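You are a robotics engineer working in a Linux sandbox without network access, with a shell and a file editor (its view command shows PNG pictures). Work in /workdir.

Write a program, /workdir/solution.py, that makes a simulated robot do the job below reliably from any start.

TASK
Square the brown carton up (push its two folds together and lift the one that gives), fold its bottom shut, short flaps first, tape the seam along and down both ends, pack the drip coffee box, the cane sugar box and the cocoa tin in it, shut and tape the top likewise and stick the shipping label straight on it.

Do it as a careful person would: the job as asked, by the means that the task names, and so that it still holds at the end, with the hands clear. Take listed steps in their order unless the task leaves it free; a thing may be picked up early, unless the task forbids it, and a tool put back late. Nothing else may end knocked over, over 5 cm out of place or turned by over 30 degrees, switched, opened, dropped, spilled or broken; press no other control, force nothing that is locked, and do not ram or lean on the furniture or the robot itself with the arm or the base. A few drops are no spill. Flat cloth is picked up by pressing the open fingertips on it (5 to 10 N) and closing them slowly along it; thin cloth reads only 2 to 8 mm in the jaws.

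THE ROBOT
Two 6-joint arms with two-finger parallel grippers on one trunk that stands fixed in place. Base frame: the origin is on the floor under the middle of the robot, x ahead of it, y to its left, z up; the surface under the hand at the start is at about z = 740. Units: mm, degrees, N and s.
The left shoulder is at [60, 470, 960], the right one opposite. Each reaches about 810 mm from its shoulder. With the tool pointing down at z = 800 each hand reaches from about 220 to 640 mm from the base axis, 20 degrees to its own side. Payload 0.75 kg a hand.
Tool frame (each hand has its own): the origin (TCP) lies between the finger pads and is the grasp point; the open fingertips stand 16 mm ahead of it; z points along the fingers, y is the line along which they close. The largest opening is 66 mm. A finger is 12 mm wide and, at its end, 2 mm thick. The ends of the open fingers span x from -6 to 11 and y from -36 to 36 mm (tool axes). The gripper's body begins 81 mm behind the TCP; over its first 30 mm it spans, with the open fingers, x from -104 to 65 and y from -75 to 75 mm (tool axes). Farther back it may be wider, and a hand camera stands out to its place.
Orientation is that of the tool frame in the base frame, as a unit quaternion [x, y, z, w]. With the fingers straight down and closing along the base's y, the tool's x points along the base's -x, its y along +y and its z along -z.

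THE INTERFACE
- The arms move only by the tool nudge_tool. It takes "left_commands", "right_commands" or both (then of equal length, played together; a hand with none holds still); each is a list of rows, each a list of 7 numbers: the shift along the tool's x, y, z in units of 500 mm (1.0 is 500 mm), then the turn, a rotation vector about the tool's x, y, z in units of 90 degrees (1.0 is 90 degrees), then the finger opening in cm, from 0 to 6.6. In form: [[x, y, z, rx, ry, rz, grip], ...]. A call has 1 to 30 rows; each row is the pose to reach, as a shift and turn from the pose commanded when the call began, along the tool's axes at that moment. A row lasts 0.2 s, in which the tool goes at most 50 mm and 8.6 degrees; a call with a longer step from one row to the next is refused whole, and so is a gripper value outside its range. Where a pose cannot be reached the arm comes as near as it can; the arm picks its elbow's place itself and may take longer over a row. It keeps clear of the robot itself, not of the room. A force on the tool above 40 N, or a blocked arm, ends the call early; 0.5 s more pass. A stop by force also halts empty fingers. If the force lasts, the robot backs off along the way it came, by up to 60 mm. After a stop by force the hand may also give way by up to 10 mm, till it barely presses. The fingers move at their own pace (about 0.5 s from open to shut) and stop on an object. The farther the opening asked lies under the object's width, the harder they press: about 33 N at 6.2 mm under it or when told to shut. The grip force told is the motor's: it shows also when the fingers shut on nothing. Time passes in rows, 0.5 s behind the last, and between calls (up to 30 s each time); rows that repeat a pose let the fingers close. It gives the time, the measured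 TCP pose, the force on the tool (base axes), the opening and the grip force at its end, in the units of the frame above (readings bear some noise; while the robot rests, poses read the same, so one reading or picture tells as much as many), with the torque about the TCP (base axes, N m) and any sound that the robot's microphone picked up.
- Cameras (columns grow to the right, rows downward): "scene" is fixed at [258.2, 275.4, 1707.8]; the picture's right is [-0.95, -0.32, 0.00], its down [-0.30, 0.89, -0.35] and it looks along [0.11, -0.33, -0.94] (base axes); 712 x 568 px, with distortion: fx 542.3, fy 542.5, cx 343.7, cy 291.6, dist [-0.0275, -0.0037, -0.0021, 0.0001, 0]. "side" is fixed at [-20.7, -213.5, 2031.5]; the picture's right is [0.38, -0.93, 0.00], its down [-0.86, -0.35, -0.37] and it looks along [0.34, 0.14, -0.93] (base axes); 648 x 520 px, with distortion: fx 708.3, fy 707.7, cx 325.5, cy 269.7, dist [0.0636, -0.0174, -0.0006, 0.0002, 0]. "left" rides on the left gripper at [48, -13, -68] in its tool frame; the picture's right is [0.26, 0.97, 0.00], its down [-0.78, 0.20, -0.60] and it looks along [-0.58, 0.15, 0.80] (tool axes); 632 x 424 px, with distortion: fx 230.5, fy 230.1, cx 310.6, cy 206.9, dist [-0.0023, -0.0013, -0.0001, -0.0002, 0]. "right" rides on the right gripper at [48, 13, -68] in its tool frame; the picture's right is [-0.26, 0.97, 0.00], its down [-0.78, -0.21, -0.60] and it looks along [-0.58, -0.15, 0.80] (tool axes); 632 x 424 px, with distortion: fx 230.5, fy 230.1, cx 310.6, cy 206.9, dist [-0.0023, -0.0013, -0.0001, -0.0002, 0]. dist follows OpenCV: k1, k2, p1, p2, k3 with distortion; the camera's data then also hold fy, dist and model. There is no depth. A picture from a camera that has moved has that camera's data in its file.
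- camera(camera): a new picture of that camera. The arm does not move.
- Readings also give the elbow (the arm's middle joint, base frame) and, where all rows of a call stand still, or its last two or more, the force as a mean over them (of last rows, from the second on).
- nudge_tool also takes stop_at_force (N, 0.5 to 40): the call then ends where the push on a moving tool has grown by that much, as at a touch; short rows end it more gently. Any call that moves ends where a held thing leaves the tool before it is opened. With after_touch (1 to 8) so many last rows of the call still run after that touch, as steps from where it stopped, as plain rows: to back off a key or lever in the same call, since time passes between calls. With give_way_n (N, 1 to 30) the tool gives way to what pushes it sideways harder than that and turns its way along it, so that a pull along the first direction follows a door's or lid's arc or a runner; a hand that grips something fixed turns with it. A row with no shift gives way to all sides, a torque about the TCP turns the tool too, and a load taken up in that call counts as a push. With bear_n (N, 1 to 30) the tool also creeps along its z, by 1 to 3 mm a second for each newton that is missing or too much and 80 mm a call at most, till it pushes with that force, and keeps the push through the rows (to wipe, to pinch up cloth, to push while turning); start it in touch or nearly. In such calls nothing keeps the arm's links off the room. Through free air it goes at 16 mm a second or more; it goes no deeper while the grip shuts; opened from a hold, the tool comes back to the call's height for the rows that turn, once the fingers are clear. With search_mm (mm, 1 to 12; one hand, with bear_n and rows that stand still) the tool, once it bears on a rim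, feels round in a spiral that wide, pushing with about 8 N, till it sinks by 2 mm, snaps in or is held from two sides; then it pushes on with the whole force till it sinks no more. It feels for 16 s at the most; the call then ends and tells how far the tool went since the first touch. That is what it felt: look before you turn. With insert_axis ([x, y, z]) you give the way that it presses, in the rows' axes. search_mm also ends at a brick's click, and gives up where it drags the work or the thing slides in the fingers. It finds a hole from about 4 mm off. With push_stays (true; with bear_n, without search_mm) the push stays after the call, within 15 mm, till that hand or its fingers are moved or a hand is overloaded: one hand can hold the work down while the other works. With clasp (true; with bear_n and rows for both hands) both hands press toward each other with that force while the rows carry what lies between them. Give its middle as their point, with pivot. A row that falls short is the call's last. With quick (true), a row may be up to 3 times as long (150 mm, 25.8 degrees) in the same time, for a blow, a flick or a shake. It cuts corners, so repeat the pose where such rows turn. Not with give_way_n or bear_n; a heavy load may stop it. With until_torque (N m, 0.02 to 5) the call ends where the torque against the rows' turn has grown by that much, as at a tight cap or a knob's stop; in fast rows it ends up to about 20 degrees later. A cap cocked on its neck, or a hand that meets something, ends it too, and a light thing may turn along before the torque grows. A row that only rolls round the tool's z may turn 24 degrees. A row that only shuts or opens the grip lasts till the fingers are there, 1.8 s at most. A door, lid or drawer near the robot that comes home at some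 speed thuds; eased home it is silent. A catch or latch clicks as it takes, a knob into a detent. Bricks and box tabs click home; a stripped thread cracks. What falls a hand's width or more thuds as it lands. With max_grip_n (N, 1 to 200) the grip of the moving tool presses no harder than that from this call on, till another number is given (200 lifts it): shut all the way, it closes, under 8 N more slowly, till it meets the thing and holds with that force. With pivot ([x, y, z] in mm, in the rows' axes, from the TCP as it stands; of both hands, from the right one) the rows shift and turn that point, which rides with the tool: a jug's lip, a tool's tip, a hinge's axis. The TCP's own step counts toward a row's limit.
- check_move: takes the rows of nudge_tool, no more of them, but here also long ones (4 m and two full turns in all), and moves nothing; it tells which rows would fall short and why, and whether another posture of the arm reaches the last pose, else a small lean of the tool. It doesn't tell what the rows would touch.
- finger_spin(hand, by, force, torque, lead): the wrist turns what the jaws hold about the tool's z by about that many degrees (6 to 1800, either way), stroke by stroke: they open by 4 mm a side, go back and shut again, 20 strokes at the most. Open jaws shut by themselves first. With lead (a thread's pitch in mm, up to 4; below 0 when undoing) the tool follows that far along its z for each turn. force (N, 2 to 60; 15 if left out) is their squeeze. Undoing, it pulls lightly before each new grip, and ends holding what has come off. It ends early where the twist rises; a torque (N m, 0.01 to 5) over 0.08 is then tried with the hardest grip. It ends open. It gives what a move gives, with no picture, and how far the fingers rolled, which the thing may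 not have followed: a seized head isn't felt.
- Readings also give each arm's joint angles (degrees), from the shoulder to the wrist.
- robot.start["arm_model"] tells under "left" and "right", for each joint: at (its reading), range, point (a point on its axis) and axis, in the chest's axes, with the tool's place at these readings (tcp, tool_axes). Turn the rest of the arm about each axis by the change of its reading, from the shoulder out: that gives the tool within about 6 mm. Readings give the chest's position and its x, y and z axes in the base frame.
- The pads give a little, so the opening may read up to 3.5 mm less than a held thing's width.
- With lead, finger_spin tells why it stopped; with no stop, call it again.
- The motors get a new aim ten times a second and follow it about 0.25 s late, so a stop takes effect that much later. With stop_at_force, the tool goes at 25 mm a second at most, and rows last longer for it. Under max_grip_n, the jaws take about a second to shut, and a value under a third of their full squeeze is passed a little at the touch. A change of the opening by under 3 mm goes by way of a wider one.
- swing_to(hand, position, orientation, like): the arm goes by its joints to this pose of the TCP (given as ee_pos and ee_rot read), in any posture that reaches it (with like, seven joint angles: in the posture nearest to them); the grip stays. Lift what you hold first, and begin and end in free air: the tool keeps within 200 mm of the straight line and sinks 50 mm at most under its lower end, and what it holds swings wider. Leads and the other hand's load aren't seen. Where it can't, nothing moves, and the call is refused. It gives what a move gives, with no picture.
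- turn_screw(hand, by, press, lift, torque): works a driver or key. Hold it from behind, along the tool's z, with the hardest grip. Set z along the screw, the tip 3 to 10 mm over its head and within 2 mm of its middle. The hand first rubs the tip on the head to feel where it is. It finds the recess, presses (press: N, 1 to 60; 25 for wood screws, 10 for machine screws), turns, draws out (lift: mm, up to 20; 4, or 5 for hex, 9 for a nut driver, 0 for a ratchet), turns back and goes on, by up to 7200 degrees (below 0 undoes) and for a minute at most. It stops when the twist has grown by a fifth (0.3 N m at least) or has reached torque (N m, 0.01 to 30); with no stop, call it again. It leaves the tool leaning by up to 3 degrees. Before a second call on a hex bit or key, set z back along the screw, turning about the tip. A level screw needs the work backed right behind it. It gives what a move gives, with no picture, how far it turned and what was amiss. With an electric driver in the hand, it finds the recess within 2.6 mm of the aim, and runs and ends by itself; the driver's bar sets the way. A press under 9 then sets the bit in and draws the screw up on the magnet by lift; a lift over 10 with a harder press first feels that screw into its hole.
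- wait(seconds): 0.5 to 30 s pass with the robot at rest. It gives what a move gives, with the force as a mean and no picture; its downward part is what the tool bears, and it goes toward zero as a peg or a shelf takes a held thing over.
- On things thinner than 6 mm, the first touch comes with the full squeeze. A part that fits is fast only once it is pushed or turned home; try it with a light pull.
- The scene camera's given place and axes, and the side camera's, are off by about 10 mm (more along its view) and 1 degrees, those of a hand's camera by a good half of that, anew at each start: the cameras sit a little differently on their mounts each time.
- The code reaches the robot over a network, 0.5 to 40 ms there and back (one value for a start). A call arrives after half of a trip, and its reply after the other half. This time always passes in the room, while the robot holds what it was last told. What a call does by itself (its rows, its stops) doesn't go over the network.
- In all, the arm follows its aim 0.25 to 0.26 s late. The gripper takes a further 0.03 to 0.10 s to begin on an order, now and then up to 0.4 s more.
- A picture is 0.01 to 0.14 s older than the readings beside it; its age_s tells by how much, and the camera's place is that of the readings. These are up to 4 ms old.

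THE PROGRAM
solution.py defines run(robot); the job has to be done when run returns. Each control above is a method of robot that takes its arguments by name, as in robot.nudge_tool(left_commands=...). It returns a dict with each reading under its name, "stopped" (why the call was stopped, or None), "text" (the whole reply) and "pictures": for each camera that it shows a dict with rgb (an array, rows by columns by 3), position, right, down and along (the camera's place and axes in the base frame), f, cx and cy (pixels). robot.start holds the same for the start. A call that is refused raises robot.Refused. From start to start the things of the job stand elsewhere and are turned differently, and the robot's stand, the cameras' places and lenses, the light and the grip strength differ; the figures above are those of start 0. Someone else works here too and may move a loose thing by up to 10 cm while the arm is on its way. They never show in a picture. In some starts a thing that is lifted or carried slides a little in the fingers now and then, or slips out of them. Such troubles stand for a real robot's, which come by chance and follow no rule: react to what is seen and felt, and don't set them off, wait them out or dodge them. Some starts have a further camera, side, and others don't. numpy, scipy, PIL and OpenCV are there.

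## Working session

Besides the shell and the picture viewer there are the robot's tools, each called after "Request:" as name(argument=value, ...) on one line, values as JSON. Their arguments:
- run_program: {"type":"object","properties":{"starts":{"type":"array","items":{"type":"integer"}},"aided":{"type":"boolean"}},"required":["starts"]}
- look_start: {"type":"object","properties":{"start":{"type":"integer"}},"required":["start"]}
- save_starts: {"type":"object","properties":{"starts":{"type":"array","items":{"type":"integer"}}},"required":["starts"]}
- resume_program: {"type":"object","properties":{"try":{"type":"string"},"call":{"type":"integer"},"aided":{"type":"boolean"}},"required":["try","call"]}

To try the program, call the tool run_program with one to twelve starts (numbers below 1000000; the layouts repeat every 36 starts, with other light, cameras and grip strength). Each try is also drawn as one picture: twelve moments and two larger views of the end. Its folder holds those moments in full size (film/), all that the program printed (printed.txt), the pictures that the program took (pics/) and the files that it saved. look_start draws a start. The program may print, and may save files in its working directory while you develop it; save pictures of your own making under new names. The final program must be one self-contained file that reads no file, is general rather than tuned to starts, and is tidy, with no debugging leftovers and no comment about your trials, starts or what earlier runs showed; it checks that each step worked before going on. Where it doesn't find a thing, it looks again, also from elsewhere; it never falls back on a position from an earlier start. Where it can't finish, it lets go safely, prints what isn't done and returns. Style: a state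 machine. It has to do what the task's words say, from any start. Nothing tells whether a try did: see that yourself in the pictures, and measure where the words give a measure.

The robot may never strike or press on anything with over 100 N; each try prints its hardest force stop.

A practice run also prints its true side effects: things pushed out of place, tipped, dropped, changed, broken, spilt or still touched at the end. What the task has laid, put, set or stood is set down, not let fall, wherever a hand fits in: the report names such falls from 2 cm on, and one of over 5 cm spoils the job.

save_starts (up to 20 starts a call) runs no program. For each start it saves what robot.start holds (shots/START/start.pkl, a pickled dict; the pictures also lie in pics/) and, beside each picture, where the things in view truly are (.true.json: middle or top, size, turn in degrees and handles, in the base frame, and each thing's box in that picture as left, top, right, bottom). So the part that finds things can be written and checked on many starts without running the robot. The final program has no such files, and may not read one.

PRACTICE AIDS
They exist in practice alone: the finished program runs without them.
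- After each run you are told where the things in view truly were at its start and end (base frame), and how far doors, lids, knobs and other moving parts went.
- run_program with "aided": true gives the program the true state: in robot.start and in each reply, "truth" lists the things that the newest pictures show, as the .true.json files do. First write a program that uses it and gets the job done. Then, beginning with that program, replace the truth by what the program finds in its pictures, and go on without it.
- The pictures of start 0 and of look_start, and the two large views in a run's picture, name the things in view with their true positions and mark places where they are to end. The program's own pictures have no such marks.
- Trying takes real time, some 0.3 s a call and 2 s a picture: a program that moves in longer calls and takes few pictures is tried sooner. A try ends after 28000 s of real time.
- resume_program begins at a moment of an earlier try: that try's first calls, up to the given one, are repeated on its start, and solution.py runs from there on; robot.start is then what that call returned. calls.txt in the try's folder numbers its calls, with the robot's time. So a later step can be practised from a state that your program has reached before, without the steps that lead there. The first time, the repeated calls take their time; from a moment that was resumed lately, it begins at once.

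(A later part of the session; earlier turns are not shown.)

```bash
cd /workdir && cat src/g_taping.py
```

```text
# ------------------------------------------------------------------------------------------------ taping

GUN_GRIP = (vec(-192, 33.2, -3), pitched(0, 90, 180))   # the TCP's pose in the gun's frame
GUN_MASS_CENTRE, GUN_WEIGHT = vec(-130, 45, 0), 3.5
LOWERING = ((30, 310, 50), (10, 260, 50), (-40, 235, 55), (-70, 195, 60), (-60, 100, 65))   # a hanging gun: u, z, pitch
HANDLE_LEANS = ((0, 90), (0, 70), (0, 110), (90, 70), (90, 110), (0, 50), (0, 130), (90, 55), (90, 125))   # swing, pitch
ROLLER = 12.0
END_WALL = OUTER_LENGTH + ROLLER
DOWN_THE_END, NEAR_EDGE = -48, -4   # heights over the top: of the strip's ends, and of the end wall's upper edge


def with_gun(roller, axes, grip, push=NONE):
    return Pose(roller + axes @ grip[0], axes @ grip[1], 0, push)


def bear_gun(arm, grip):
    arm.tip = -grip[1].T @ grip[0]
    arm.load = grip[1].T @ (GUN_MASS_CENTRE - grip[0]), GUN_WEIGHT


def gun_lift(gun, twist, x):
    """The hand's way from where it grips the lying gun, askew by twist: it turns the gun on the table, rolls it up
    over its back edge, so that its weight does not twist it in the fingers, and lifts it."""
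    grip = (GUN_GRIP[0] - 7 * Z, GUN_GRIP[1])
    across, edge = turn(90 * Z), vec(-106, 114, -29)
    pivot = vec(x, -470, GUN_HEIGHT) + across @ (edge - grip[0] * LEVEL)
    first = with_gun(gun.at(*-GUN_HANDLE[:2], GUN_HEIGHT), turn(gun.heading * Z), grip)
    path = [first._replace(R=turn(twist * Z) @ first.R)]
    for roll in np.linspace(0, 72, 13):
        axes = across @ turn(-roll * X)
        path.append(with_gun(pivot - axes @ edge + (2 + roll / 30) * Z, axes, grip))
    return path + [path[-1].shifted(vec(10, 0, 60)), Pose(vec(520, -470, 1060), pitched(0, 0), 0, NONE)]


def tip_gun_over(hands, gun):
    """Push a gun that stands on its roll over, so that it comes to lie with its hub up. The fingers rise as they
    push, or it would only slide."""
    arm = hands.right
    arm.tip = TIP
    keys = ((70, 190), (70, 60), (45, 60), (10, 95), (-15, 108), (-50, 116), (-50, 190))
    hands.move(right=hands.enter(arm, [[arm.pose(gun.at(125, v, TABLE + z), pitch, grip=0) for v, z in keys]
                                       for pitch in (90, 75, 60, 45)], ("gun",)), step=12)


def grip_handle(hands):
    hands.grip(hands.right, 0, 5)
    if not 16 < hands.gap(hands.right) < 32:
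        hands.grip(hands.right, OPEN)
        raise Setback("the gun's handle is not in the fingers")


def rehang_gun(hands, gun, home, hub_down):
    """Lift the gun by its handle's end till it hangs from the fingers, and lay it down at home with its hub up."""
    def path(swing, pitch, roll, rounds):
        def hand(point, heading, pitch, grip=0, swing=0):
            return arm.pose(point + (TABLE + 5) * Z, pitch, heading + swing, roll + swing, grip)

        first = gun.heading + 180 * hub_down
        last = first + wrap(home.heading - first) + 360 * rounds
        taken = gun.at(-42, 0, 0 if hub_down else 8)
        return [*(hand(taken + z * Z, first, pitch, grip, swing) for z, grip in ((70, OPEN), (0, 50), (80, 0))),
                *(hand(over.at(30, 0, 310), heading, 90) for heading in np.linspace(first, last, 4)),
                *(hand(over.at(u, 0, z), last, pitch) for u, z, pitch in LOWERING),
                hand(home.at(-42, 0, 10), last, 85), hand(home.at(-42, 0, 130), last, 85, 50)]

    arm = hands.right
    arm.tip = TIP
    over = Frame(*home.at(max(0, 420 - home.origin[0]))[:2], home.heading)   # from there it is drawn home
    poses = hands.enter(arm, [path(*lean, roll, rounds) for lean in HANDLE_LEANS
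                              for rounds in (0, 1, -1) for roll in (0, 180)], ("gun",))
    hands.move(right=poses[1], step=12)
    grip_handle(hands)
    arm.holding = "gun"
    try:
        hands.move(right=poses[2:-1], step=15)
    finally:
        arm.holding = None
        hands.grip(arm, 50)
    hands.move(right=poses[-1])


def measure_grip(eyes, grip, spread):
    """How far the gun sits otherwise in the right hand than grip has it."""
    hands = eyes.hands
    picture = eyes.snap(hands.right)
    picture.slack = picture.slack / 4
    shape, red = held_gun(hands.where(hands.right), grip, spread), picture.mask("red")

    def likeness(x):
        expected = picture.filled(picture.silhouette(shape.hulls(x)))
        return (expected & red).sum() / (expected | red).sum()

    guess = max((vec(slid, 0, 0, 0) for slid in range(-60, 31, 3)), key=likeness)
    if abs(guess[0]) > 24:
        raise Setback("the gun has slid in the fingers")
    sighting = fit(shape, guess, [picture])
    return sighting.x if sighting.quality > 0.15 else guess


class TapeRun:
    """One strip of tape: up the carton's +u end, along the seam and down the other end, feeling for the edges and
    listening for the tape as it comes off the roll.

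    A key gives the roller's goal in the seam's plane: how far along, how high over the top, the gun's lean, and the
    push along and down. The leans are such that the pushes do not pry the fingers open."""

    def __init__(self, eyes, box, grip, bare):
        self.eyes, self.hands, self.arm, self.box, self.grip = eyes, eyes.hands, eyes.hands.right, box, grip
        self.along, self.top = -box.u, box.at(z=5.5)
        self.bare = bare          # which of the TAPE_SPOTS have no tape yet
        self.first_gap = self.hands.gap(self.arm)
        self.prying = -1          # which way the push pries the fingers open
        self.offset = NONE        # where the roller was felt to be, less where the readings have it
        self.heard_at = -math.inf
        self.detours = [-12, 12, 0, -24, 24]
        self.aside, self.trim, self.key = 0.0, 0.0, (-END_WALL - 5, 65, 145, 0, 0)

    def held(self):
        """The grip, turned by as much as the fingers are pried open."""
        wider = max(0, self.hands.gap(self.arm) - self.first_gap - 0.1)
        pry = self.prying * (3 * wider + min(2.5, 5 * max(0, wider - 0.15)))
        return self.grip[0], turn(pry * Z) @ self.grip[1]

    def look(self, trust=1.0):
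        """Correct the grip by a share of what the hand's camera shows; by all of it if the gun has slid."""
        change = measure_grip(self.eyes, self.held(), vec(2, 2, 6, 2))
        if abs(change[0]) > 9:
            self.grip, self.offset = shifted_grip(self.grip, change * (1, 1, 1, 0)), NONE
        else:
            self.grip = shifted_grip(self.grip, change * (0, trust, trust, 0))

    def pose(self, key):
        along, height, lean, push, press = key
        co, si = cos_sin(lean)
        x, y = -self.along * co - Z * si, Z * co - self.along * si
        roller = self.top - self.offset + self.along * along + Z * height + self.box.v * (self.aside - self.trim)
        return with_gun(roller, np.column_stack([x, y, np.cross(x, y)]), self.held(), push * self.along - press * Z)

    @property
    def place(self):
        d = self.hands.tip(self.arm) + self.offset - self.top
        return vec(d @ self.along, d[2])

    def go(self, *keys, step=10):
        """Move through keys; returns what was heard on the way."""
        before = len(self.hands.sounds)
        route = between([self.key, *keys], lambda d: max(2, norm(d[:2]) / step, abs(d[2]) / 4))
        bear_gun(self.arm, self.held())
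        self.hands.move(right=[self.pose(key) for key in route], step=max(step, 24))
        self.key = keys[-1]
        bear_gun(self.arm, self.held())
        self.trim = np.clip(0.7 * self.trim + 0.3 * self.hands.lag(self.arm) @ self.box.v, -10, 10)
        if "rip" in self.hands.sounds[before:]:
            self.heard_at = self.key[0]
        return self.hands.sounds[before:]

    def felt(self, axis, value):
        """Take it that the roller is at this value of an axis; returns how far off it seemed."""
        miss = self.place[axis] - value
        if abs(miss) > 30:
            raise Setback("the roller is not where it should be")
        self.offset = self.offset - (self.along, Z)[axis] * miss
        return miss

    def settle(self, axis, key):
        for _ in range(4):
            self.go(key)
            if abs(self.felt(axis, key[axis])) < 2:
                return
        raise Setback("the roller did not find the carton")

    def roll_to_edge(self, axis, sense, keys, expected):
        """Roll on till the surface falls away, and take the roller's place from that edge."""
        before = 0
        for key in keys:
            self.go(key)
            fell = max(0, sense * self.felt(axis, key[axis]))
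            if key[1 - axis] > expected and (fell > 3.5 or fell + before > 5):
                fell += before
                break
            before = fell if fell > 1.2 else 0
        else:
            raise Setback("the roller did not find the carton's edge")
        past = math.sqrt(ROLLER ** 2 - max(0, ROLLER - fell) ** 2)
        self.felt(axis, keys[0][axis] + sense * fell)
        self.felt(1 - axis, past + (OUTER_LENGTH if axis else NEAR_EDGE))
        self.key = (*self.place, *self.key[2:])

    def on_end(self, height, away=0, push=0):
        lean = ramp(self.top[2] + height - TABLE, (50, 143), (105, 170))
        return -END_WALL - away, height, lean, push, -push / 6

    def on_top(self, along, up=0, press=5):
        return along, ROLLER + up, ramp(along, (-97, 98), (-83, 90), (-20, 90), (78, 38)), press / 10, press

    def up_the_end(self):
        self.go(self.key)
        for push in (4, 5.5):
            self.look()
            self.go(self.on_end(30, 35), self.on_end(-5, 35), self.on_end(DOWN_THE_END, 35), step=20)
            self.go(self.on_end(DOWN_THE_END, 12))
            self.settle(0, self.on_end(DOWN_THE_END, 0, 2.5))
            self.roll_to_edge(0, 1, [self.on_end(height, 0, push) for height in range(DOWN_THE_END, 40, 8)], -24)
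            self.go((-114, 24, self.key[2], 0, 0))
            if self.heard_at > -math.inf or not self.bare[:3].any():
                break
        self.blame_the_grip()
        self.go((-108, 24, 140, 0, 0))
        self.look()
        self.land(-100)
        self.heard_at = -97

    def blame_the_grip(self):
        """While the gun is level, a miss in height comes from how it sits in the fingers, and will turn with it."""
        tilt = math.degrees(self.offset[2] / norm(self.grip[0]))
        self.grip, self.offset = (self.grip[0], turn(tilt * Z) @ self.grip[1]), self.offset * LEVEL

    def land(self, along):
        """Set the roller down on the top; if it drops over the edge instead, a little farther on."""
        for up, press in ((14, 0), (7, 0), (0, 4.5)):
            self.go(self.on_top(along, up, press))
        if self.place[1] < ROLLER - 6 or self.place[0] < along - 4:
            self.go(self.on_top(along - 8, 14, 0))
            self.offset = self.offset - 9 * self.along
            self.go(self.on_top(along, 14, 0))
        self.settle(1, self.on_top(along, 0, 4.5))

    def step_on_top(self, along):
        """Roll a little way, and hop over what may stop the roller."""
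        for _ in range(3):
            self.go(self.on_top(along))
            stuck = self.place[0]
            if stuck > along - 8:
                self.felt(1, ROLLER)
                return
            self.key = self.on_top(stuck)
            self.go(self.on_top(stuck, 12, 0), self.on_top(stuck + 16, 12, 0), self.on_top(stuck + 16))
        raise Setback("the roller is stuck")

    def roll_on_top(self, goal):
        """Roll to a place. Where no tape has come off for a stretch, go back and try again a little to one side."""
        while self.key[0] < goal:
            self.step_on_top(min(goal, self.key[0] + 20))
            here = self.key[0]
            if not self.bare[3:-3][abs(TAPE_SPOTS[3:-3, 0] + here) < 30].all():
                self.heard_at = here
            if here - self.heard_at > 32 and self.detours:
                self.go(self.on_top(here, 14, 0))
                self.aside = self.detours.pop(0)
                self.land(max(-101, self.heard_at - 20))

    def along_the_seam(self):
        """Once the tape holds the flaps, the left hand makes way and pins the carton beside the seam."""
        def pin(u, v, z, pitch, heading=self.box.heading - 58, press=0):
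            return left.pose(self.box.at(u, v, z), pitch, heading, grip=0, push=-press * Z)

        left = self.hands.left
        self.roll_on_top(-20)
        self.hands.move(left=left.pose(self.box.at(-55, 0, 40), 45), step=12)
        self.hands.move(left=[pin(-70, 90, 60, 58, None), pin(-60, 90, 60, 45), pin(0, 62, 25, 32)], step=30)
        self.hands.move(left=pin(0, 62, 9, 32, press=10), step=6)
        self.roll_on_top(78)
        self.roll_to_edge(1, -1, [self.on_top(along, 0, 4.5) for along in range(84, 150, 6)], 85)

    def down_the_end(self):
        """Roll down the far end, from just under its edge, and lean the gun till its blade cuts the tape."""
        def on_wall(height, push=4, lean=24):
            return END_WALL + 7 * (push == 0), height, lean, -push, 0

        def roll(*heights):
            for height in heights:
                self.go(on_wall(height, lean=24 + 6 * (height < -30)))
                self.felt(0, END_WALL)

        self.go(on_wall(8, 0, 38), on_wall(-4, 0))
        self.look(0.4)
        self.prying, self.heard_at = 1, -math.inf
        for first, aside in ((-5, 0), (-1, -10), (1, 20)):
            self.aside += aside
            self.go(on_wall(first, 0))
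            self.settle(0, on_wall(first - 3, 3))
            for _ in range(4):
                roll(first)
                if self.place[1] > first - 3:
                    break
            roll(-12, -20, -29, -38)
            if self.heard_at > -math.inf or not self.bare[-3:].any():
                break
            self.go(on_wall(-38, 0))
        roll(DOWN_THE_END, DOWN_THE_END - 6)
        for lean in range(36, 70, 6):
            if self.go(on_wall(DOWN_THE_END - 6, lean=lean))[-1:] == ["snap"]:
                break

    def leave(self):
        """Back off the carton and fly the gun over it to the near end."""
        along, height, lean = self.key[:3]
        if abs(along) > OUTER_LENGTH:
            along = math.copysign(END_WALL + 40, along)
        self.go((along, height + 6, lean, 0, 0))
        self.go((along, 60, ramp(along, (-160, 120), (160, 70)), 0, 0), (-END_WALL - 50, 60, 120, 0, 0), step=24)
```

```bash
cd /workdir && cat src/i_job.py | sed -n 1,380p
```

```text
# ----------------------------------------------------------------------------------------------- the job

WORK_HEADING = -56
AWAY_FROM_FEEDER = vec(365, -105, WORK_HEADING)
STRAIGHT, SPLAYED, FOLDED, SHUT = (0, 0, 0, 0), (-31, -31, -24, -24), (78, 78, 52, 52), (90, 90, 90, 90)
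TRIES, SETBACKS = 4, 5

# Where each good goes along the carton, the hand's pitch for it, its grip off the middle and its slant coming down:
# the two boxes lie on each other in one half, the tin stands in the other half.
PACKING = {COFFEE: (-42, 85, 28, 14), SUGAR: (-42, 85, 28, 14), TIN: (55, 70, 0, -8)}
SWINGS = {COFFEE: (0, 180), SUGAR: (0, 180), TIN: (0, 35, -35, 70, -70)}

# The state to go on with after a setback; the others are simply tried again.
AFTER_SETBACK = {"square": "find_carton", "stand_up": "find_carton", "shut": "check_flaps", "hold": "check_flaps",
                 "check_flaps": "find_carton", "tape": "check_gun", "turn_over": "check_turn",
                 "pack": "check_packing", "stick_label": "check_label", "check_label": "stick_label"}
AFTER_GIVING_UP = {"check_gun": "check_tape"}   # giving up any other state ends the job


class Scene:
    """Where the things were last seen, and how to find them again."""

    def __init__(self, hands, eyes):
        self.hands, self.eyes = hands, eyes
        self.carton = vec(420, -150, -90)       # place and heading
        self.on_flaps, self.flaps = True, STRAIGHT
        self.outline, self.offsets = None, []   # the carton's last sighting, and the fixed camera's glances at it
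        self.goods = {name: Block(430, 130, 0, *good.size[:2], TABLE + good.size[2]) for name, good in GOODS.items()}
        self.label, self.gun = Frame(520, 190, 0), Frame(390, -550, 10)   # the gun's frame is its handle's

    @property
    def middle(self):
        return ON_FLAPS if self.on_flaps else ON_BOTTOM

    @property
    def creases(self):
        """The standing carton's frame at the height of the upper short flaps' creases."""
        return Frame(*self.carton, self.middle + SHORT_CREASE)

    @property
    def top(self):
        return Frame(*self.carton, self.middle + 52.5)

    def see_shape(self, what, guesses, height, arms):
        """Find the carton in one of the shapes guessed, each with its further unknowns; returns those as seen."""
        def seek(pictures):
            return best_of(find(shape, np.r_[self.carton, unknowns], pictures, 280) for shape, unknowns in guesses)

        self.outline = self.eyes.locate(what, seek, vec(*self.carton[:2], height), 410, arms, 0.7)
        self.carton = self.outline.x[:3].copy()
        return self.outline.x[3:]

    def see_flat(self):
        self.see_shape("flat carton", [(FLAT_CARTON, [])], TABLE, [self.hands.right])
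        self.hands.blocks["carton"] = Block(*self.carton, 362, 253, TABLE + 12)
        return Frame(*self.carton)

    def see_tube(self):
        """Find the opened carton; returns the angle between its walls."""
        self.hands.blocks["carton"] = Block(*self.carton, 230, 253, TABLE + 157)
        return self.see_shape("opened carton", [(TUBE, [90])], TABLE + 80, self.hands.arms)[0]

    def see_carton(self, arms=None):
        """Find the standing carton and how its flaps lean."""
        self.block_carton()
        guess = standing_carton(self.on_flaps), [0, *self.flaps, *[0] * 4 * self.on_flaps]
        x = self.see_shape("carton", [guess], self.middle + 15, arms or self.hands.arms)
        self.carton[2] += x[0] / 2
        self.flaps = np.minimum(x[1:5], 90)
        self.block_carton()
        return self.creases

    def block_carton(self):
        outward = FLAP * max(0, -cos_sin(min(self.flaps))[1])
        top = self.middle + LONG_CREASE + FLAP * max(cos_sin(angle)[0] for angle in self.flaps)
        self.hands.blocks["carton"] = Block(*self.carton, 2 * (OUTER_LENGTH + outward), 2 * (OUTER_WIDTH + outward), top)

    def glance(self):
        """How far the fixed camera shows the carton from its last sighting; None if it does not show it well."""
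        (shape, x), picture = self.outline[:2], self.eyes.overview()
        stiff = shape._replace(spread=np.r_[shape.spread[:3], np.full(len(x) - 3, 0.2)])
        sighting = find(stiff, x, [picture], 170)
        if sighting.quality < 0.6 or abs(wrap(sighting.x[2] - x[2], 180)) > 45:
            return None
        shown, meant = (shape.hulls(place)[0].mean(0) for place in (sighting.x, x))
        return (picture.on_plane(picture.project(shown[None], sighting.nudges[0])[0], shown[2]) - meant)[:2]

    def still_there(self):
        """Just before the hands touch the carton: see that nobody has moved it. The fixed camera has an error of its
        own, so only an offset unlike all earlier ones counts."""
        if (offset := self.glance()) is not None:
            unlike = min((norm(offset - earlier) for earlier in self.offsets), default=0)
            self.offsets.append(offset)
            if unlike > 22:
                raise Setback("the carton has been moved")

    def see_tape(self):
        """Look along the seam from both ends; returns each of the tape's spots' contrast to the card."""
        shape, x = self.outline[:2]
        contrast = np.full(len(TAPE_SPOTS), -1.0)
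        for views in SEAM_VIEWS:
            for arm, view in zip(self.hands.arms, views):
                picture = self.eyes.look(arm, self.creases.at(z=-20), 370, view)
                if picture and (sighting := fit(shape, x, [picture])).quality > 0.6:
                    top = Frame(*sighting.x[:3], self.middle + 52)
                    contrast = np.maximum(contrast, tape_contrast(picture, top, sighting.nudges[0]))
            if contrast.min() > TAPE_CONTRAST:
                break
        return contrast

    def seek_good(self, name, pictures, within=350):
        """Seek a good on either side, with some doubt about the side that it did not lie on last."""
        good, sightings = self.goods[name], []
        length, width, height = *2 * good.half, good.top - TABLE
        for size, doubt in (((length, width, height), 0), ((length, height, width), 0.12)):
            sighting = find(good_shape(name, size), vec(*good.origin[:2], good.heading), pictures, within)
            sightings.append(sighting._replace(quality=sighting.quality - doubt))
        return best_of(sightings)

    def see_good(self, name, sighting=None, enough=0.8):
        if sighting is None or sighting.quality < enough:
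            sighting = self.eyes.locate(name, lambda pictures: self.seek_good(name, pictures),
                                        self.goods[name].at(z=TABLE + 20), 280, [self.hands.left])
        length, width, height = np.ptp(sighting.shape.hulls(NONE)[0], axis=0).round()
        self.goods[name] = self.hands.blocks[name] = Block(*sighting.x, length, width, TABLE + height)

    def in_carton(self, name):
        """Look into the open carton: whether enough of a good's colour shows there."""
        box, (colour, (length, width, _)) = self.creases, GOODS[name]
        opening = box.place(cuboid(range(-99, 100, 2), range(-69, 70, 2), (0,)))
        for view in (VIEWS[3], VIEWS[0], VIEWS[4]):
            picture = self.eyes.look(self.hands.left, box.origin, 270, view)
            if picture and 4 * picture.sample(picture.mask(colour), opening).sum() > 0.25 * length * width:
                return True
        return False

    def seek_label(self, pictures, expected, height, within, check=None):
        return best_of(find(rigid(colour, LABEL, height, 180), vec(*expected.origin[:2], expected.heading), pictures,
                            within, check) for colour in ("white", "light"))

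    def see_label(self, picture=None):
        def seek(pictures):
            return self.seek_label(pictures, self.label, LABEL_HEIGHT, 260, on_feeder)

        if picture is None or (sighting := seek([picture])).quality < 0.8:
            sighting = self.eyes.locate("label", seek, self.label.at(z=LABEL_HEIGHT), 280, [self.hands.left])
        self.label = Frame(*sighting.x[:2], wrap(sighting.x[2], 180))
        self.hands.blocks["feeder"] = Block(*self.label.at(21)[:2], self.label.heading, 142, 120, LABEL_HEIGHT)

    def label_still_there(self):
        self.still_there()
        sighting = self.seek_label([self.eyes.snap(self.hands.left)], self.label, LABEL_HEIGHT, 130, on_feeder)
        if sighting.quality > 0.6 and norm(sighting.x[:2] - self.label.origin[:2]) > 12:
            raise Setback("the label has been moved")

    def place_gun(self, x):
        self.gun = Frame(*x)
        self.hands.blocks["gun"] = Block(*self.gun.at(89, 17)[:2], self.gun.heading, 307, 110, TABLE + 58)

    def see_gun(self, picture=None):
        def seek(pictures):
            return find(LYING_GUN, vec(*self.gun.origin[:2], self.gun.heading), pictures, 600)

        if picture is None or (sighting := seek([picture])).quality < 0.7:
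            sighting = self.eyes.locate("tape gun", seek, self.gun.at(60, 12, GUN_HEIGHT), 300, [self.hands.right], 0.7)
        self.place_gun(sighting.x)

    def see_gun_pose(self):
        """Find the gun however it has come to rest; returns how."""
        def seek(pictures):
            for handle, check in GUN_POSES.values():
                sighting = find(handle, vec(*self.gun.origin[:2], self.gun.heading), pictures, 450, check)
                if sighting.quality > 0.65:
                    break
            roll = Frame(*sighting.x, GUN_HEIGHT).place(GUN_RED[1] - GUN_HANDLE)
            in_view = pictures[0].sample(pictures[0].value > 45, roll).mean() > 0.85
            return sighting if in_view else sighting._replace(quality=min(sighting.quality, 0.45))

        sighting = self.eyes.locate("tape gun", seek, self.gun.at(90, 17, GUN_HEIGHT), 370, [self.hands.right])
        self.place_gun(sighting.x)
        return next(pose for pose, (handle, _) in GUN_POSES.items() if handle is sighting.shape)


class Job:
    """The state machine. Each state is a method that looks, acts, checks, and returns the name of the next state."""

    def __init__(self, robot):
        self.hands = Hands(robot)
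        self.eyes = Eyes(self.hands)
        self.scene = Scene(self.hands, self.eyes)
        self.state = "calibrate"
        self.setbacks = Counter()
        self.todo = ["squaring the carton", "shutting the bottom", "taping the bottom",
                     *(f"packing the {name}" for name in GOODS), "shutting the top", "taping the top", "the label"]
        self.flat_place = self.bottom_place = self.pack_place = None
        self.gun_home = self.gun_rest = self.gun_way = None   # its place, the hand's pose there, and the way up
        self.gun_out, self.strip, self.bare = False, None, None

    def run(self):
        while self.state:
            self.advance()
        self.clear_hands()
        if undone := self.todo + ["putting the tape gun back"] * self.gun_out:
            print("Not done:", ", ".join(undone))

    def advance(self):
        try:
            self.state = getattr(self, self.state)()
        except (Setback, self.hands.robot.Refused) as setback:
            print(f"{self.state}: {setback}")
            again = AFTER_SETBACK.get(self.state, self.state)
            self.state = again if self.may_repeat(self.state) else AFTER_GIVING_UP.get(self.state)
            self.clear_hands()

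    def repeats(self, what):
        """How often something was repeated since the last step got done."""
        return self.setbacks[what, len(self.todo)]

    def may_repeat(self, what, times=SETBACKS):
        self.setbacks[what, len(self.todo)] += 1
        return self.repeats(what) <= times

    def done(self, step):
        if step in self.todo:
            self.todo.remove(step)

    @property
    def side(self):
        return "bottom" if self.scene.on_flaps else "top"

    def clear_hands(self):
        """Back out, put down what is held and go to rest, as far as that can be done."""
        hands = self.hands
        for step in (self.back_out, self.put_gun_back, self.put_good_down,
                     lambda: hands.rest(hands.left), lambda: hands.rest(hands.right)):
            try:
                step()
            except (Setback, hands.robot.Refused) as setback:
                print("clearing the hands:", setback)

    def back_out(self):
        hands = self.hands
        for arm in hands.arms:
            if hands.gap(arm) < 8:
                arm.holding = None
        low = [arm for arm in hands.arms if arm.holding in GOODS or not arm.holding and hands.clearance(arm, arm.q) < 20]
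        if low:
            ways = {arm: arm.goal.pushing(NONE) for arm in low}
            back = {arm: pose.shifted(-25 * pose.R[:, 2]) for arm, pose in ways.items()}
            hands.move(**{arm.name: [ways[arm], back[arm], back[arm].shifted(90 * Z)] for arm in low}, step=12)

    # ---- getting ready

    def calibrate(self):
        for arm in self.hands.arms:
            self.hands.rest(arm)
        self.scene.see_flat()
        self.hands.rest(self.hands.right)
        self.scene.outline = self.eyes.calibrate(self.scene.carton)
        self.scene.carton = self.scene.outline.x.copy()
        self.scene.still_there()
        return "survey"

    def survey(self):
        """Find the other things, and choose places for the work that keep clear of the feeder and the gun."""
        scene = self.scene
        picture = self.eyes.look(self.hands.left, vec(440, 150, TABLE), 430, VIEWS[0])
        for name in GOODS:
            scene.see_good(name, scene.seek_good(name, [picture]))
            self.eyes.bare |= scene.goods[name].beside(self.eyes.cells) < 20
        scene.see_label(picture)
        self.eyes.look(self.hands.left, vec(400, 300, TABLE), 400, VIEWS[3])
        scene.see_gun()
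        self.gun_home = scene.gun
        self.flat_place = self.free_place(385, -115, 100, (-85, -75, -95), [(0, 430, 310), (-10, 640, 190)])
        self.bottom_place = self.free_place(378, -55, 60, (WORK_HEADING,), [(0, 290, 230)])
        self.pack_place = self.free_place(375, -20, 30, (WORK_HEADING,), [(0, 270, 210)])
        self.pack_place[2] += ramp(self.pack_place[1], (-50, 0), (-20, 6))   # the far end has to stay in the gun's reach
        return "clear_table"

    def free_place(self, x, y, leeway, headings, footprints):
        """A place near x, y where the footprints (shift along, length, width) are free."""
        def merit(place):
            blocks = [Block(*Frame(*place).at(u)[:2], place[2], length, width) for u, length, width in footprints]
            gap = min(block.gap(self.hands.blocks[name]) for block in blocks for name in ("feeder", "gun"))
            return 5 * min(gap, 0) - math.hypot(1.5 * (place[0] - x), place[1] - y) - abs(place[2] - headings[0])

        places = itertools.product(range(x - 30, x + 31, 10), range(y + 20, y - leeway - 1, -10), headings)
        return vec(*max(places, key=merit))

    def spare_room(self, good):
        """How far a good lies from where the carton and the left hand will be, how far the hand that takes it keeps
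        from the splayed flaps, and how far it lies within that arm's easy reach."""
        arm, flat = self.hands.left, Frame(*self.flat_place)
        zones = [Block(*self.flat_place, 420, 300), Block(*flat.at(-250)[:2], flat.heading, 200, 190)]
        for place in (self.bottom_place, self.pack_place):
            zones.append(Block(*Frame(*place).at(-90)[:2], place[2], 400, 190))
        heading = taking_heading(arm, good)
        hand = Block(*(good.origin + (2 * good.half[0] - 70) * toward(heading))[:2], heading, 190, 170)
        flaps = [Block(*self.pack_place, *size) for size in ((300, 150), (210, 220))]
        return min(585 - norm((good.origin - arm.shoulder) * LEVEL), *map(hand.gap, flaps), *map(good.gap, zones))

    def in_the_way(self, name, leeway):
        """Whether a good lacks room, and a bare spot has more."""
        room = self.spare_room(self.scene.goods[name])
        return room < -leeway and room < self.spare_room(self.bare_spot(name)) - 15

    def clear_table(self):
        """Move the goods that are in the way to the left, the nearest first."""
        goods, shoulder = self.scene.goods, self.hands.left.shoulder
        for name in sorted(GOODS, key=lambda name: norm(goods[name].origin - shoulder)):
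            if self.in_the_way(name, 5) and self.may_repeat(name, 4):
                self.park(name)
                return "clear_table"
        return "lay_out"

    def spots(self, name, *ranges):
        """The places in these ranges of x, y and heading, each with the gap that a good there leaves to other things;
        the fingers widen upward, so beside a taller thing it counts for less."""
        good = self.scene.goods[name]
        others = [block for other, block in self.hands.blocks.items() if other != name]
        for place in itertools.product(*ranges):
            spot = Block(*place, *2 * good.half, good.top)
            yield spot, min(spot.gap(other) - np.clip(0.3 * (other.top - spot.top), 0, 15) for other in others)

    def bare_spot(self, name):
        def merit(spot, gap):
            room = min(8, spot.samples()[:, 0].min() - 270, 2 * (gap - 28))
            off_table = 1 - self.eyes.bare[spot.beside(self.eyes.cells) < 8].mean()
            if room < -60 or off_table > 0.3:
                return -math.inf
            askew = abs(spot.heading - heading_of(spot.origin - self.hands.left.shoulder))
            liking = spot.origin[1] - 0.3 * spot.origin[0] - askew
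            return min(room, self.spare_room(spot)) - 300 * off_table + liking / 50

        spots = self.spots(name, range(300, 600, 20), range(190, 420, 15), (-90, -45, 0))
        return max(spots, key=lambda spot: merit(*spot))[0]

    def middle_spot(self, name):
        """A free spot that both hands reach well."""
        spots = self.spots(name, range(330, 480, 20), range(-20, 140, 20), (20, 45))
        return max(spots, key=lambda spot: 5 * min(spot[1], 35) - norm(spot[0].origin - (380, 30, 0)))[0]

    def carry_paths(self, arm, name, ways, target):
        return [carry_path(arm, self.scene.goods[name], target, way) for way in ways]

    def room_to_carry(self, arm, name, ways, target, steps=None):
        paths = [path[:steps] for path in self.carry_paths(arm, name, ways, target)]
        return self.hands.plan(arm, paths, ("carton", name)).room

    def park(self, name):
        """Carry a good to a bare spot; one that the left hand cannot take, the right hand brings nearer."""
        def on_table(spot):
            return Frame(*spot.origin[:2], spot.heading, TABLE)

        hands, scene = self.hands, self.scene
        ways = [Way(pitch, swing, skew, 0, 0, TABLE + 105)
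                for skew in (0, 18) for pitch in (85, 70, 55, 42) for swing in SWINGS[name]]
        arm, spot = hands.left, self.bare_spot(name)
        if (room := self.room_to_carry(arm, name, ways, on_table(spot), 6)) < 3:
            middle = self.middle_spot(name)
            if self.room_to_carry(hands.right, name, ways, on_table(middle)) > room + 1:
                arm, spot = hands.right, middle
        self.carry(arm, name, ways, lambda: on_table(spot))
        scene.goods[name] = hands.blocks[name] = spot
        hands.rest(hands.right)

    def pull_clear(self, name):
        """Drag a good out from under the label or from beside the feeder; a lying tin only along its axis."""
        def merit(shift):
            halfway, there = (Block(*(good.origin + shift * part)[:2], good.heading, *2 * good.half) for part in (.5, 1))
            gaps = [min(map(spot.gap, others)) for spot in (halfway, there)]
            return 3 * min(gaps[0], 0) + min(gaps[1], 35) - norm(shift) / 20 - norm(there.origin - (400, 200, 0)) / 20

        good = self.scene.goods[name]
        others = [block for other, block in self.hands.blocks.items() if other != name]
        turns = (90, -90) if name == TIN and good.half[0] != good.half[1] else range(0, 360, 30)
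        shift = max((far * toward(good.heading + turned) for far in (60, 90, 120) for turned in turns), key=merit)
        drag_good(self.hands, name, good, shift)
        good.origin = good.origin + shift
```

```bash
cd /workdir && cat src/i_job.py | sed -n 380,720p
```

```text
        good.origin = good.origin + shift
        self.scene.see_good(name)

    def carry(self, arm, name, ways, target, look_at_target=None):
        """Reach for a good, look at it from close by, take it and set it down on the frame that target() gives."""
        hands, scene = self.hands, self.scene
        arm.tip = TIP
        for _ in range(TRIES):
            if scene.goods[name].gap(hands.blocks["feeder"]) < 0:
                hands.rest(hands.right)
                self.pull_clear(name)
            before = scene.goods[name]
            hands.rest(hands.other(arm))
            path = hands.enter(arm, self.carry_paths(arm, name, ways, target()), ("carton", name))
            hands.move_one(arm, path[1], step=25)
            sighting = scene.seek_good(name, [self.eyes.snap(arm)], 130)
            if sighting.quality > 0.5 and norm(sighting.x[:2] - before.origin[:2]) < 15:
                break
            hands.move_one(arm, path[0], step=25)
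            hands.rest(hands.right)
            scene.see_good(name, sighting)
        else:
            raise Setback(f"the {name} does not stay where it was seen")
        scene.see_good(name, sighting, 0.5)
        good = scene.goods[name]
        way = min(ways, key=lambda way: arm.goal.steps_to(carry_path(arm, good, target(), way)[1], 20, 6))
        pick_up(hands, arm, name, carry_path(arm, good, target(), way), 2 * good.half[1])
        del hands.blocks[name]
        if look_at_target:
            look_at_target()
        set_down(hands, arm, carry_path(arm, good, target(), way), 2 * good.half[1])

    def put_good_down(self):
        """Set a good that is still in a hand down on a free spot."""
        hands = self.hands
        for arm, free_spot in zip(hands.arms, (self.bare_spot, self.middle_spot)):
            if (name := arm.holding) in GOODS:
                spot, pitch = free_spot(name), -math.degrees(math.asin(arm.goal.R[2, 2]))
                target = Frame(*spot.origin[:2], spot.heading, TABLE)
                path = carry_path(arm, spot, target, Way(pitch, 0, 0, 0, 0, TABLE + 202))
                hands.move_one(arm, arm.goal.shifted(max(0, path[6].p[2] - arm.goal.p[2]) * Z))
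                set_down(hands, arm, path, 2 * spot.half[1])
                self.scene.goods[name] = hands.blocks[name] = spot

    def lay_out(self):
        """Drag the flat carton to where both hands reach its folds."""
        self.hands.rest(self.hands.left)
        for _ in range(TRIES):
            flat = self.scene.see_flat()
            miss = self.scene.carton - self.flat_place
            if norm(miss[:2]) < 18 and abs(miss[2]) < 7:
                return "square"
            drag_flat(self.hands, flat, Frame(*self.flat_place))
        raise Setback("the flat carton does not go to its place")

    # ---- squaring and standing up

    def square(self):
        flat = Frame(*self.scene.carton)
        crease = spring_open(self.hands, flat, self.scene.still_there)
        self.scene.carton = vec(*flat.at(-63)[:2], flat.heading)
        bend_over(self.hands, crease, flat.heading, 14)
        return "stand_up"

    def stand_up(self):
        """Turn the squared carton onto its top flaps."""
        angle = self.scene.see_tube()
        tube = Frame(*self.scene.carton)
        if angle < 80:
            bend_over(self.hands, tube.at(105, 0, TABLE + 2.5), tube.heading, angle)
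            raise Setback("the carton had sprung back")
        self.done("squaring the carton")
        start, end = tube.at(75 * cos_sin(angle)[0])[:2], self.bottom_place
        keys = [(*start, TABLE + 88, tube.heading, 0, 21), (*start, TABLE + 183, tube.heading, 0, 7),
                (*(start + end[:2]) / 2, TABLE + 175, (tube.heading + end[2]) / 2, -45, 0),
                (*end[:2], ON_FLAPS + 50, end[2], -90, 3.5), (*end[:2], ON_FLAPS - 1, end[2], -90, 7)]
        plans = plan_clasp(self.hands, [(keys, (45,)), (keys, (-45,))])
        if min(plan.room for plan in plans) < -1 and self.may_repeat("shifting", 2):
            self.shift_carton(self.free_place(385, -55, 60, (-88,), [(0, 250, 290)]), TABLE + 88)
            return "stand_up"
        clasp_and_carry(self.hands, plans, self.scene.still_there)
        self.scene.carton, self.scene.flaps = end.copy(), STRAIGHT
        return "shut"

    def find_carton(self):
        """See how the carton lies after a setback, and go on from there."""
        scene = self.scene
        if "shutting the bottom" not in self.todo:
            return "check_flaps"
        self.hands.blocks["carton"] = Block(*scene.carton, 330, 330, TABLE + 255)
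        standing = standing_carton(True), [0, *scene.flaps, *STRAIGHT]
        scene.see_shape("carton", [(FLAT_CARTON, []), (TUBE, [90]), (TUBE, [50]), standing], TABLE + 80, self.hands.arms)
        if scene.outline.shape is FLAT_CARTON:
            return "lay_out"
        return "stand_up" if scene.outline.shape is TUBE else "check_flaps"

    def shift_carton(self, place, height):
        """Carry the carton, as it is, to another place, holding it at some height."""
        start = self.scene.carton
        keys = [(*pose[:2], height + z, pose[2], 0, 25) for pose, z in ((start, 0), (start, 15), (place, 15), (place, -1))]
        clasp_and_carry(self.hands, plan_clasp(self.hands, [(keys, (0, 180))]), self.scene.still_there)
        self.scene.carton = place.copy()

    def at_work_place(self):
        """Look at the standing carton, and carry it back to its place if it has strayed; less is let pass where the
        state has met setbacks."""
        scene, place = self.scene, self.bottom_place if self.scene.on_flaps else self.pack_place
        mm, degrees = (15, 6) if self.repeats(self.state) + self.repeats("taping") > 1 else (40, 15)
        for _ in range(2):
            box = scene.see_carton()
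            if norm(scene.carton[:2] - place[:2]) < mm and abs(scene.carton[2] - place[2]) < degrees:
                return box
            self.shift_carton(place, scene.middle)
        return scene.see_carton()

    # ---- shutting and taping

    def shut(self):
        box = self.at_work_place()
        fold_flaps(self.hands, box, self.scene.flaps, 114 if self.scene.on_flaps else 104, self.scene.still_there)
        self.scene.flaps = FOLDED
        return "check_flaps"

    def check_flaps(self):
        """The long flaps have to lie over the short ones; if not, they are opened and folded again."""
        self.at_work_place()
        long_flaps = self.scene.flaps[2:]
        if min(long_flaps) > 25:
            self.bare = np.ones(len(TAPE_SPOTS), bool)
            return "hold"
        if not self.may_repeat("folding", 3):
            return None
        return "splay" if max(long_flaps) > 8 else "shut"

    def hold(self):
        hands, scene = self.hands, self.scene
        hold_shut(hands, scene.creases)
        scene.flaps = SHUT
        scene.see_carton([hands.right])
        if hands.tip(hands.left)[2] > scene.creases.origin[2] + 19:
            raise Setback("the flaps do not go down")
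        self.done(f"shutting the {self.side}")
        return "tape"

    def take_gun(self):
        """Returns the grip on it."""
        hands, scene, arm = self.hands, self.scene, self.hands.right

        def approach():
            lifts = [gun_lift(scene.gun, twist, x) for twist in (0, 7, 14, 21, 28) for x in (520, 545)]
            return hands.enter(arm, [[lift[0].shifted(130 * Z).opened(OPEN), lift[0].shifted(30 * Z).opened(46), *lift]
                                     for lift in lifts], ("gun",))

        arm.tip = TIP
        for _ in range(TRIES):
            approach()
            before = scene.gun.origin
            scene.see_gun(self.eyes.snap(arm))
            if norm(scene.gun.origin - before) < 20:
                break
        _, above, *lift = approach()
        hands.move(right=above)
        hands.move(right=lift[0].shifted(3 * Z).opened(above.grip), step=6)
        hands.feel_down(arm)
        if hands.tip(arm)[2] > TABLE + 15:
            raise Setback("a finger has landed on the gun")
        lift = [pose.shifted((hands.tip(arm)[2] - TABLE) * Z) for pose in lift]
        hands.move(right=lift[0].opened(above.grip), rows=3)
        grip_handle(hands)
        if not self.gun_rest:
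            self.gun_home, self.gun_rest = scene.gun, lift[0]
        arm.holding, self.gun_way, self.gun_out = "gun", lift[1:2], True
        hands.move(right=lift[1], step=15)
        grip = shifted_grip(GUN_GRIP, measure_grip(self.eyes, GUN_GRIP, vec(8, 4, 1, 2)))
        self.gun_way = lift[1:]
        hands.move(right=lift[2:-2])
        bear_gun(arm, GUN_GRIP)
        hands.move(right=lift[-2:], step=15)
        return grip

    def put_gun_back(self):
        hands, arm = self.hands, self.hands.right
        if arm.holding == "gun":
            way = self.gun_way[::-1]
            if self.strip:
                self.strip.leave()
            hands.move(right=way[0], step=30)
            hands.move(right=way[:2], step=15)
            arm.load, arm.tip = None, TIP
            hands.move(right=[*way[2:], self.gun_rest], step=15)
            arm.holding = None
            hands.grip(arm, 46)
            hands.move(right=arm.goal.shifted(130 * Z), step=30)
        arm.load = self.strip = None

    def tape(self):
        hands = self.hands
        self.strip = TapeRun(self.eyes, self.scene.creases, self.take_gun(), self.bare)
        self.strip.up_the_end()
        self.strip.along_the_seam()
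        self.strip.down_the_end()
        self.put_gun_back()
        hands.move(left=hands.left.goal.pushing(NONE).shifted(70 * Z))
        return "check_gun"

    def check_gun(self):
        """The gun has to lie as it was found; one that has slipped from the fingers is laid back."""
        pose = self.scene.see_gun_pose()
        gun, home = self.scene.gun, self.gun_home
        self.gun_out = bool(pose != "hub up" or norm(gun.at(90) - home.at(90)) > 45
                            or abs(wrap(gun.heading - home.heading)) > 25)
        if not self.gun_out or not self.may_repeat("laying the gun back"):
            return "check_tape"
        if pose == "on edge":
            tip_gun_over(self.hands, gun)
        else:
            rehang_gun(self.hands, gun, home, pose == "hub down")
            self.scene.gun = home
        return "check_gun"

    def check_tape(self):
        """Tape again while there are gaps."""
        self.at_work_place()
        if min(self.scene.flaps[2:]) < 75:
            return "check_flaps" if self.may_repeat("taping", 3) else None
        contrast = self.scene.see_tape()
        self.bare = (contrast >= 0) & (contrast < TAPE_CONTRAST)
        if not self.bare.any():
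            self.done(f"taping the {self.side}")
        elif self.may_repeat("taping", 3):
            return "hold"
        elif self.bare.sum() > 3:
            return None
        return "turn_over" if self.scene.on_flaps else "stick_label"

    # ---- packing

    def turn_over(self):
        scene = self.scene
        (*start, heading), end = scene.carton, self.pack_place
        near_feeder = Block(*end[:2], -65, 230, 320).gap(self.hands.blocks["feeder"]) < 0
        high, rolls = ON_FLAPS + (110 if near_feeder else 55), (0, 20, -20, 45, -45, 135, -135, 160, -160, 180)
        options = [([(*start, ON_FLAPS, heading, 0, pitch), (*(start + end[:2]) / 2, high, -65, 0, 10),
                     (*end[:2], high, -65, way, 10), (*end[:2], ON_BOTTOM + 1, end[2], way, 25)], rolls)
                   for way in (180, -180) for pitch in (15, 28)]
        clasp_and_carry(self.hands, plan_clasp(self.hands, options), scene.still_there)
        scene.carton, scene.on_flaps, scene.flaps = end.copy(), False, STRAIGHT
        return "splay"

    def check_turn(self):
        """After a setback in turning the carton over, see whether its taped side is still up."""
        scene = self.scene
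        self.hands.blocks["carton"] = Block(*scene.carton, 330, 330, TABLE + 180)
        scene.see_shape("carton", [(standing_carton(True), [0, *SHUT, *STRAIGHT])], TABLE + 80, self.hands.arms)
        if scene.see_tape()[3:-3].max() > 2 * TAPE_CONTRAST:
            return "turn_over"
        scene.on_flaps, scene.flaps = False, STRAIGHT
        return "splay"

    @property
    def unpacked(self):
        return [name for name in GOODS if f"packing the {name}" in self.todo]

    def splay(self):
        box = self.at_work_place()
        splay_flaps(self.hands, box, self.scene.flaps, self.scene.still_there)
        self.scene.flaps = SPLAYED
        return "pack" if self.unpacked and not self.scene.on_flaps else "shut"

    def pack(self):
        hands, scene, name = self.hands, self.scene, self.unpacked[0]
        u, pitch, off_centre, slant = PACKING[name]
        floor = 7 + (scene.goods[COFFEE].top if name == SUGAR else TABLE)
        ways = [Way(pitch, swing, 0, off_centre, slant, TABLE + 202) for swing in SWINGS[name]]

        def target():
            return Frame(*scene.creases.at(u)[:2], scene.carton[2], floor)

        def look_at_target():
            scene.see_carton([hands.right])
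            hands.rest(hands.right)

        awkward = (self.repeats("pack") > 1 + self.repeats("parking") or self.in_the_way(name, 15)
                   or self.room_to_carry(hands.left, name, ways, target(), 6) < 1
                   or self.room_to_carry(hands.left, name, ways, target()) < -5)
        if awkward and self.may_repeat("parking", 3):
            self.park(name)
            return "pack"
        self.carry(hands.left, name, ways, target, look_at_target)
        return "check_packing"

    def check_packing(self):
        name = self.unpacked[0]
        if self.scene.in_carton(name):
            self.hands.blocks.pop(name, None)
            self.done(f"packing the {name}")
        else:
            self.scene.see_good(name)
            if not self.may_repeat("packing"):
                return None
        return "pack" if self.unpacked else "shut"

    # ---- the label

    def stick_label(self):
        def see_top():
            scene.see_carton([hands.right])
            return scene.top

        hands, scene = self.hands, self.scene
        scene.see_label()
        if hands.plan(hands.left, label_paths(scene.label, scene.top), ("feeder",)).room < -2:
            self.pack_place = AWAY_FROM_FEEDER
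            self.at_work_place()
        lay_label(hands, label_paths(scene.label, scene.top), scene.label_still_there, see_top)
        return "check_label"

    def check_label(self):
        scene = self.scene
        box = self.at_work_place()
        meant = Frame(*box.at(0, LABEL_SIDE)[:2], box.heading)
        x = self.eyes.locate("label on the carton", lambda pictures: scene.seek_label(pictures, meant, ON_BOTTOM + 53, 70),
                             meant.at(z=ON_BOTTOM + 53), 260, [self.hands.left], 0.7).x
        if abs(x[2] - box.heading) < 8:
            self.done("the label")
        return None


def run(robot):
    Job(robot).run()
```

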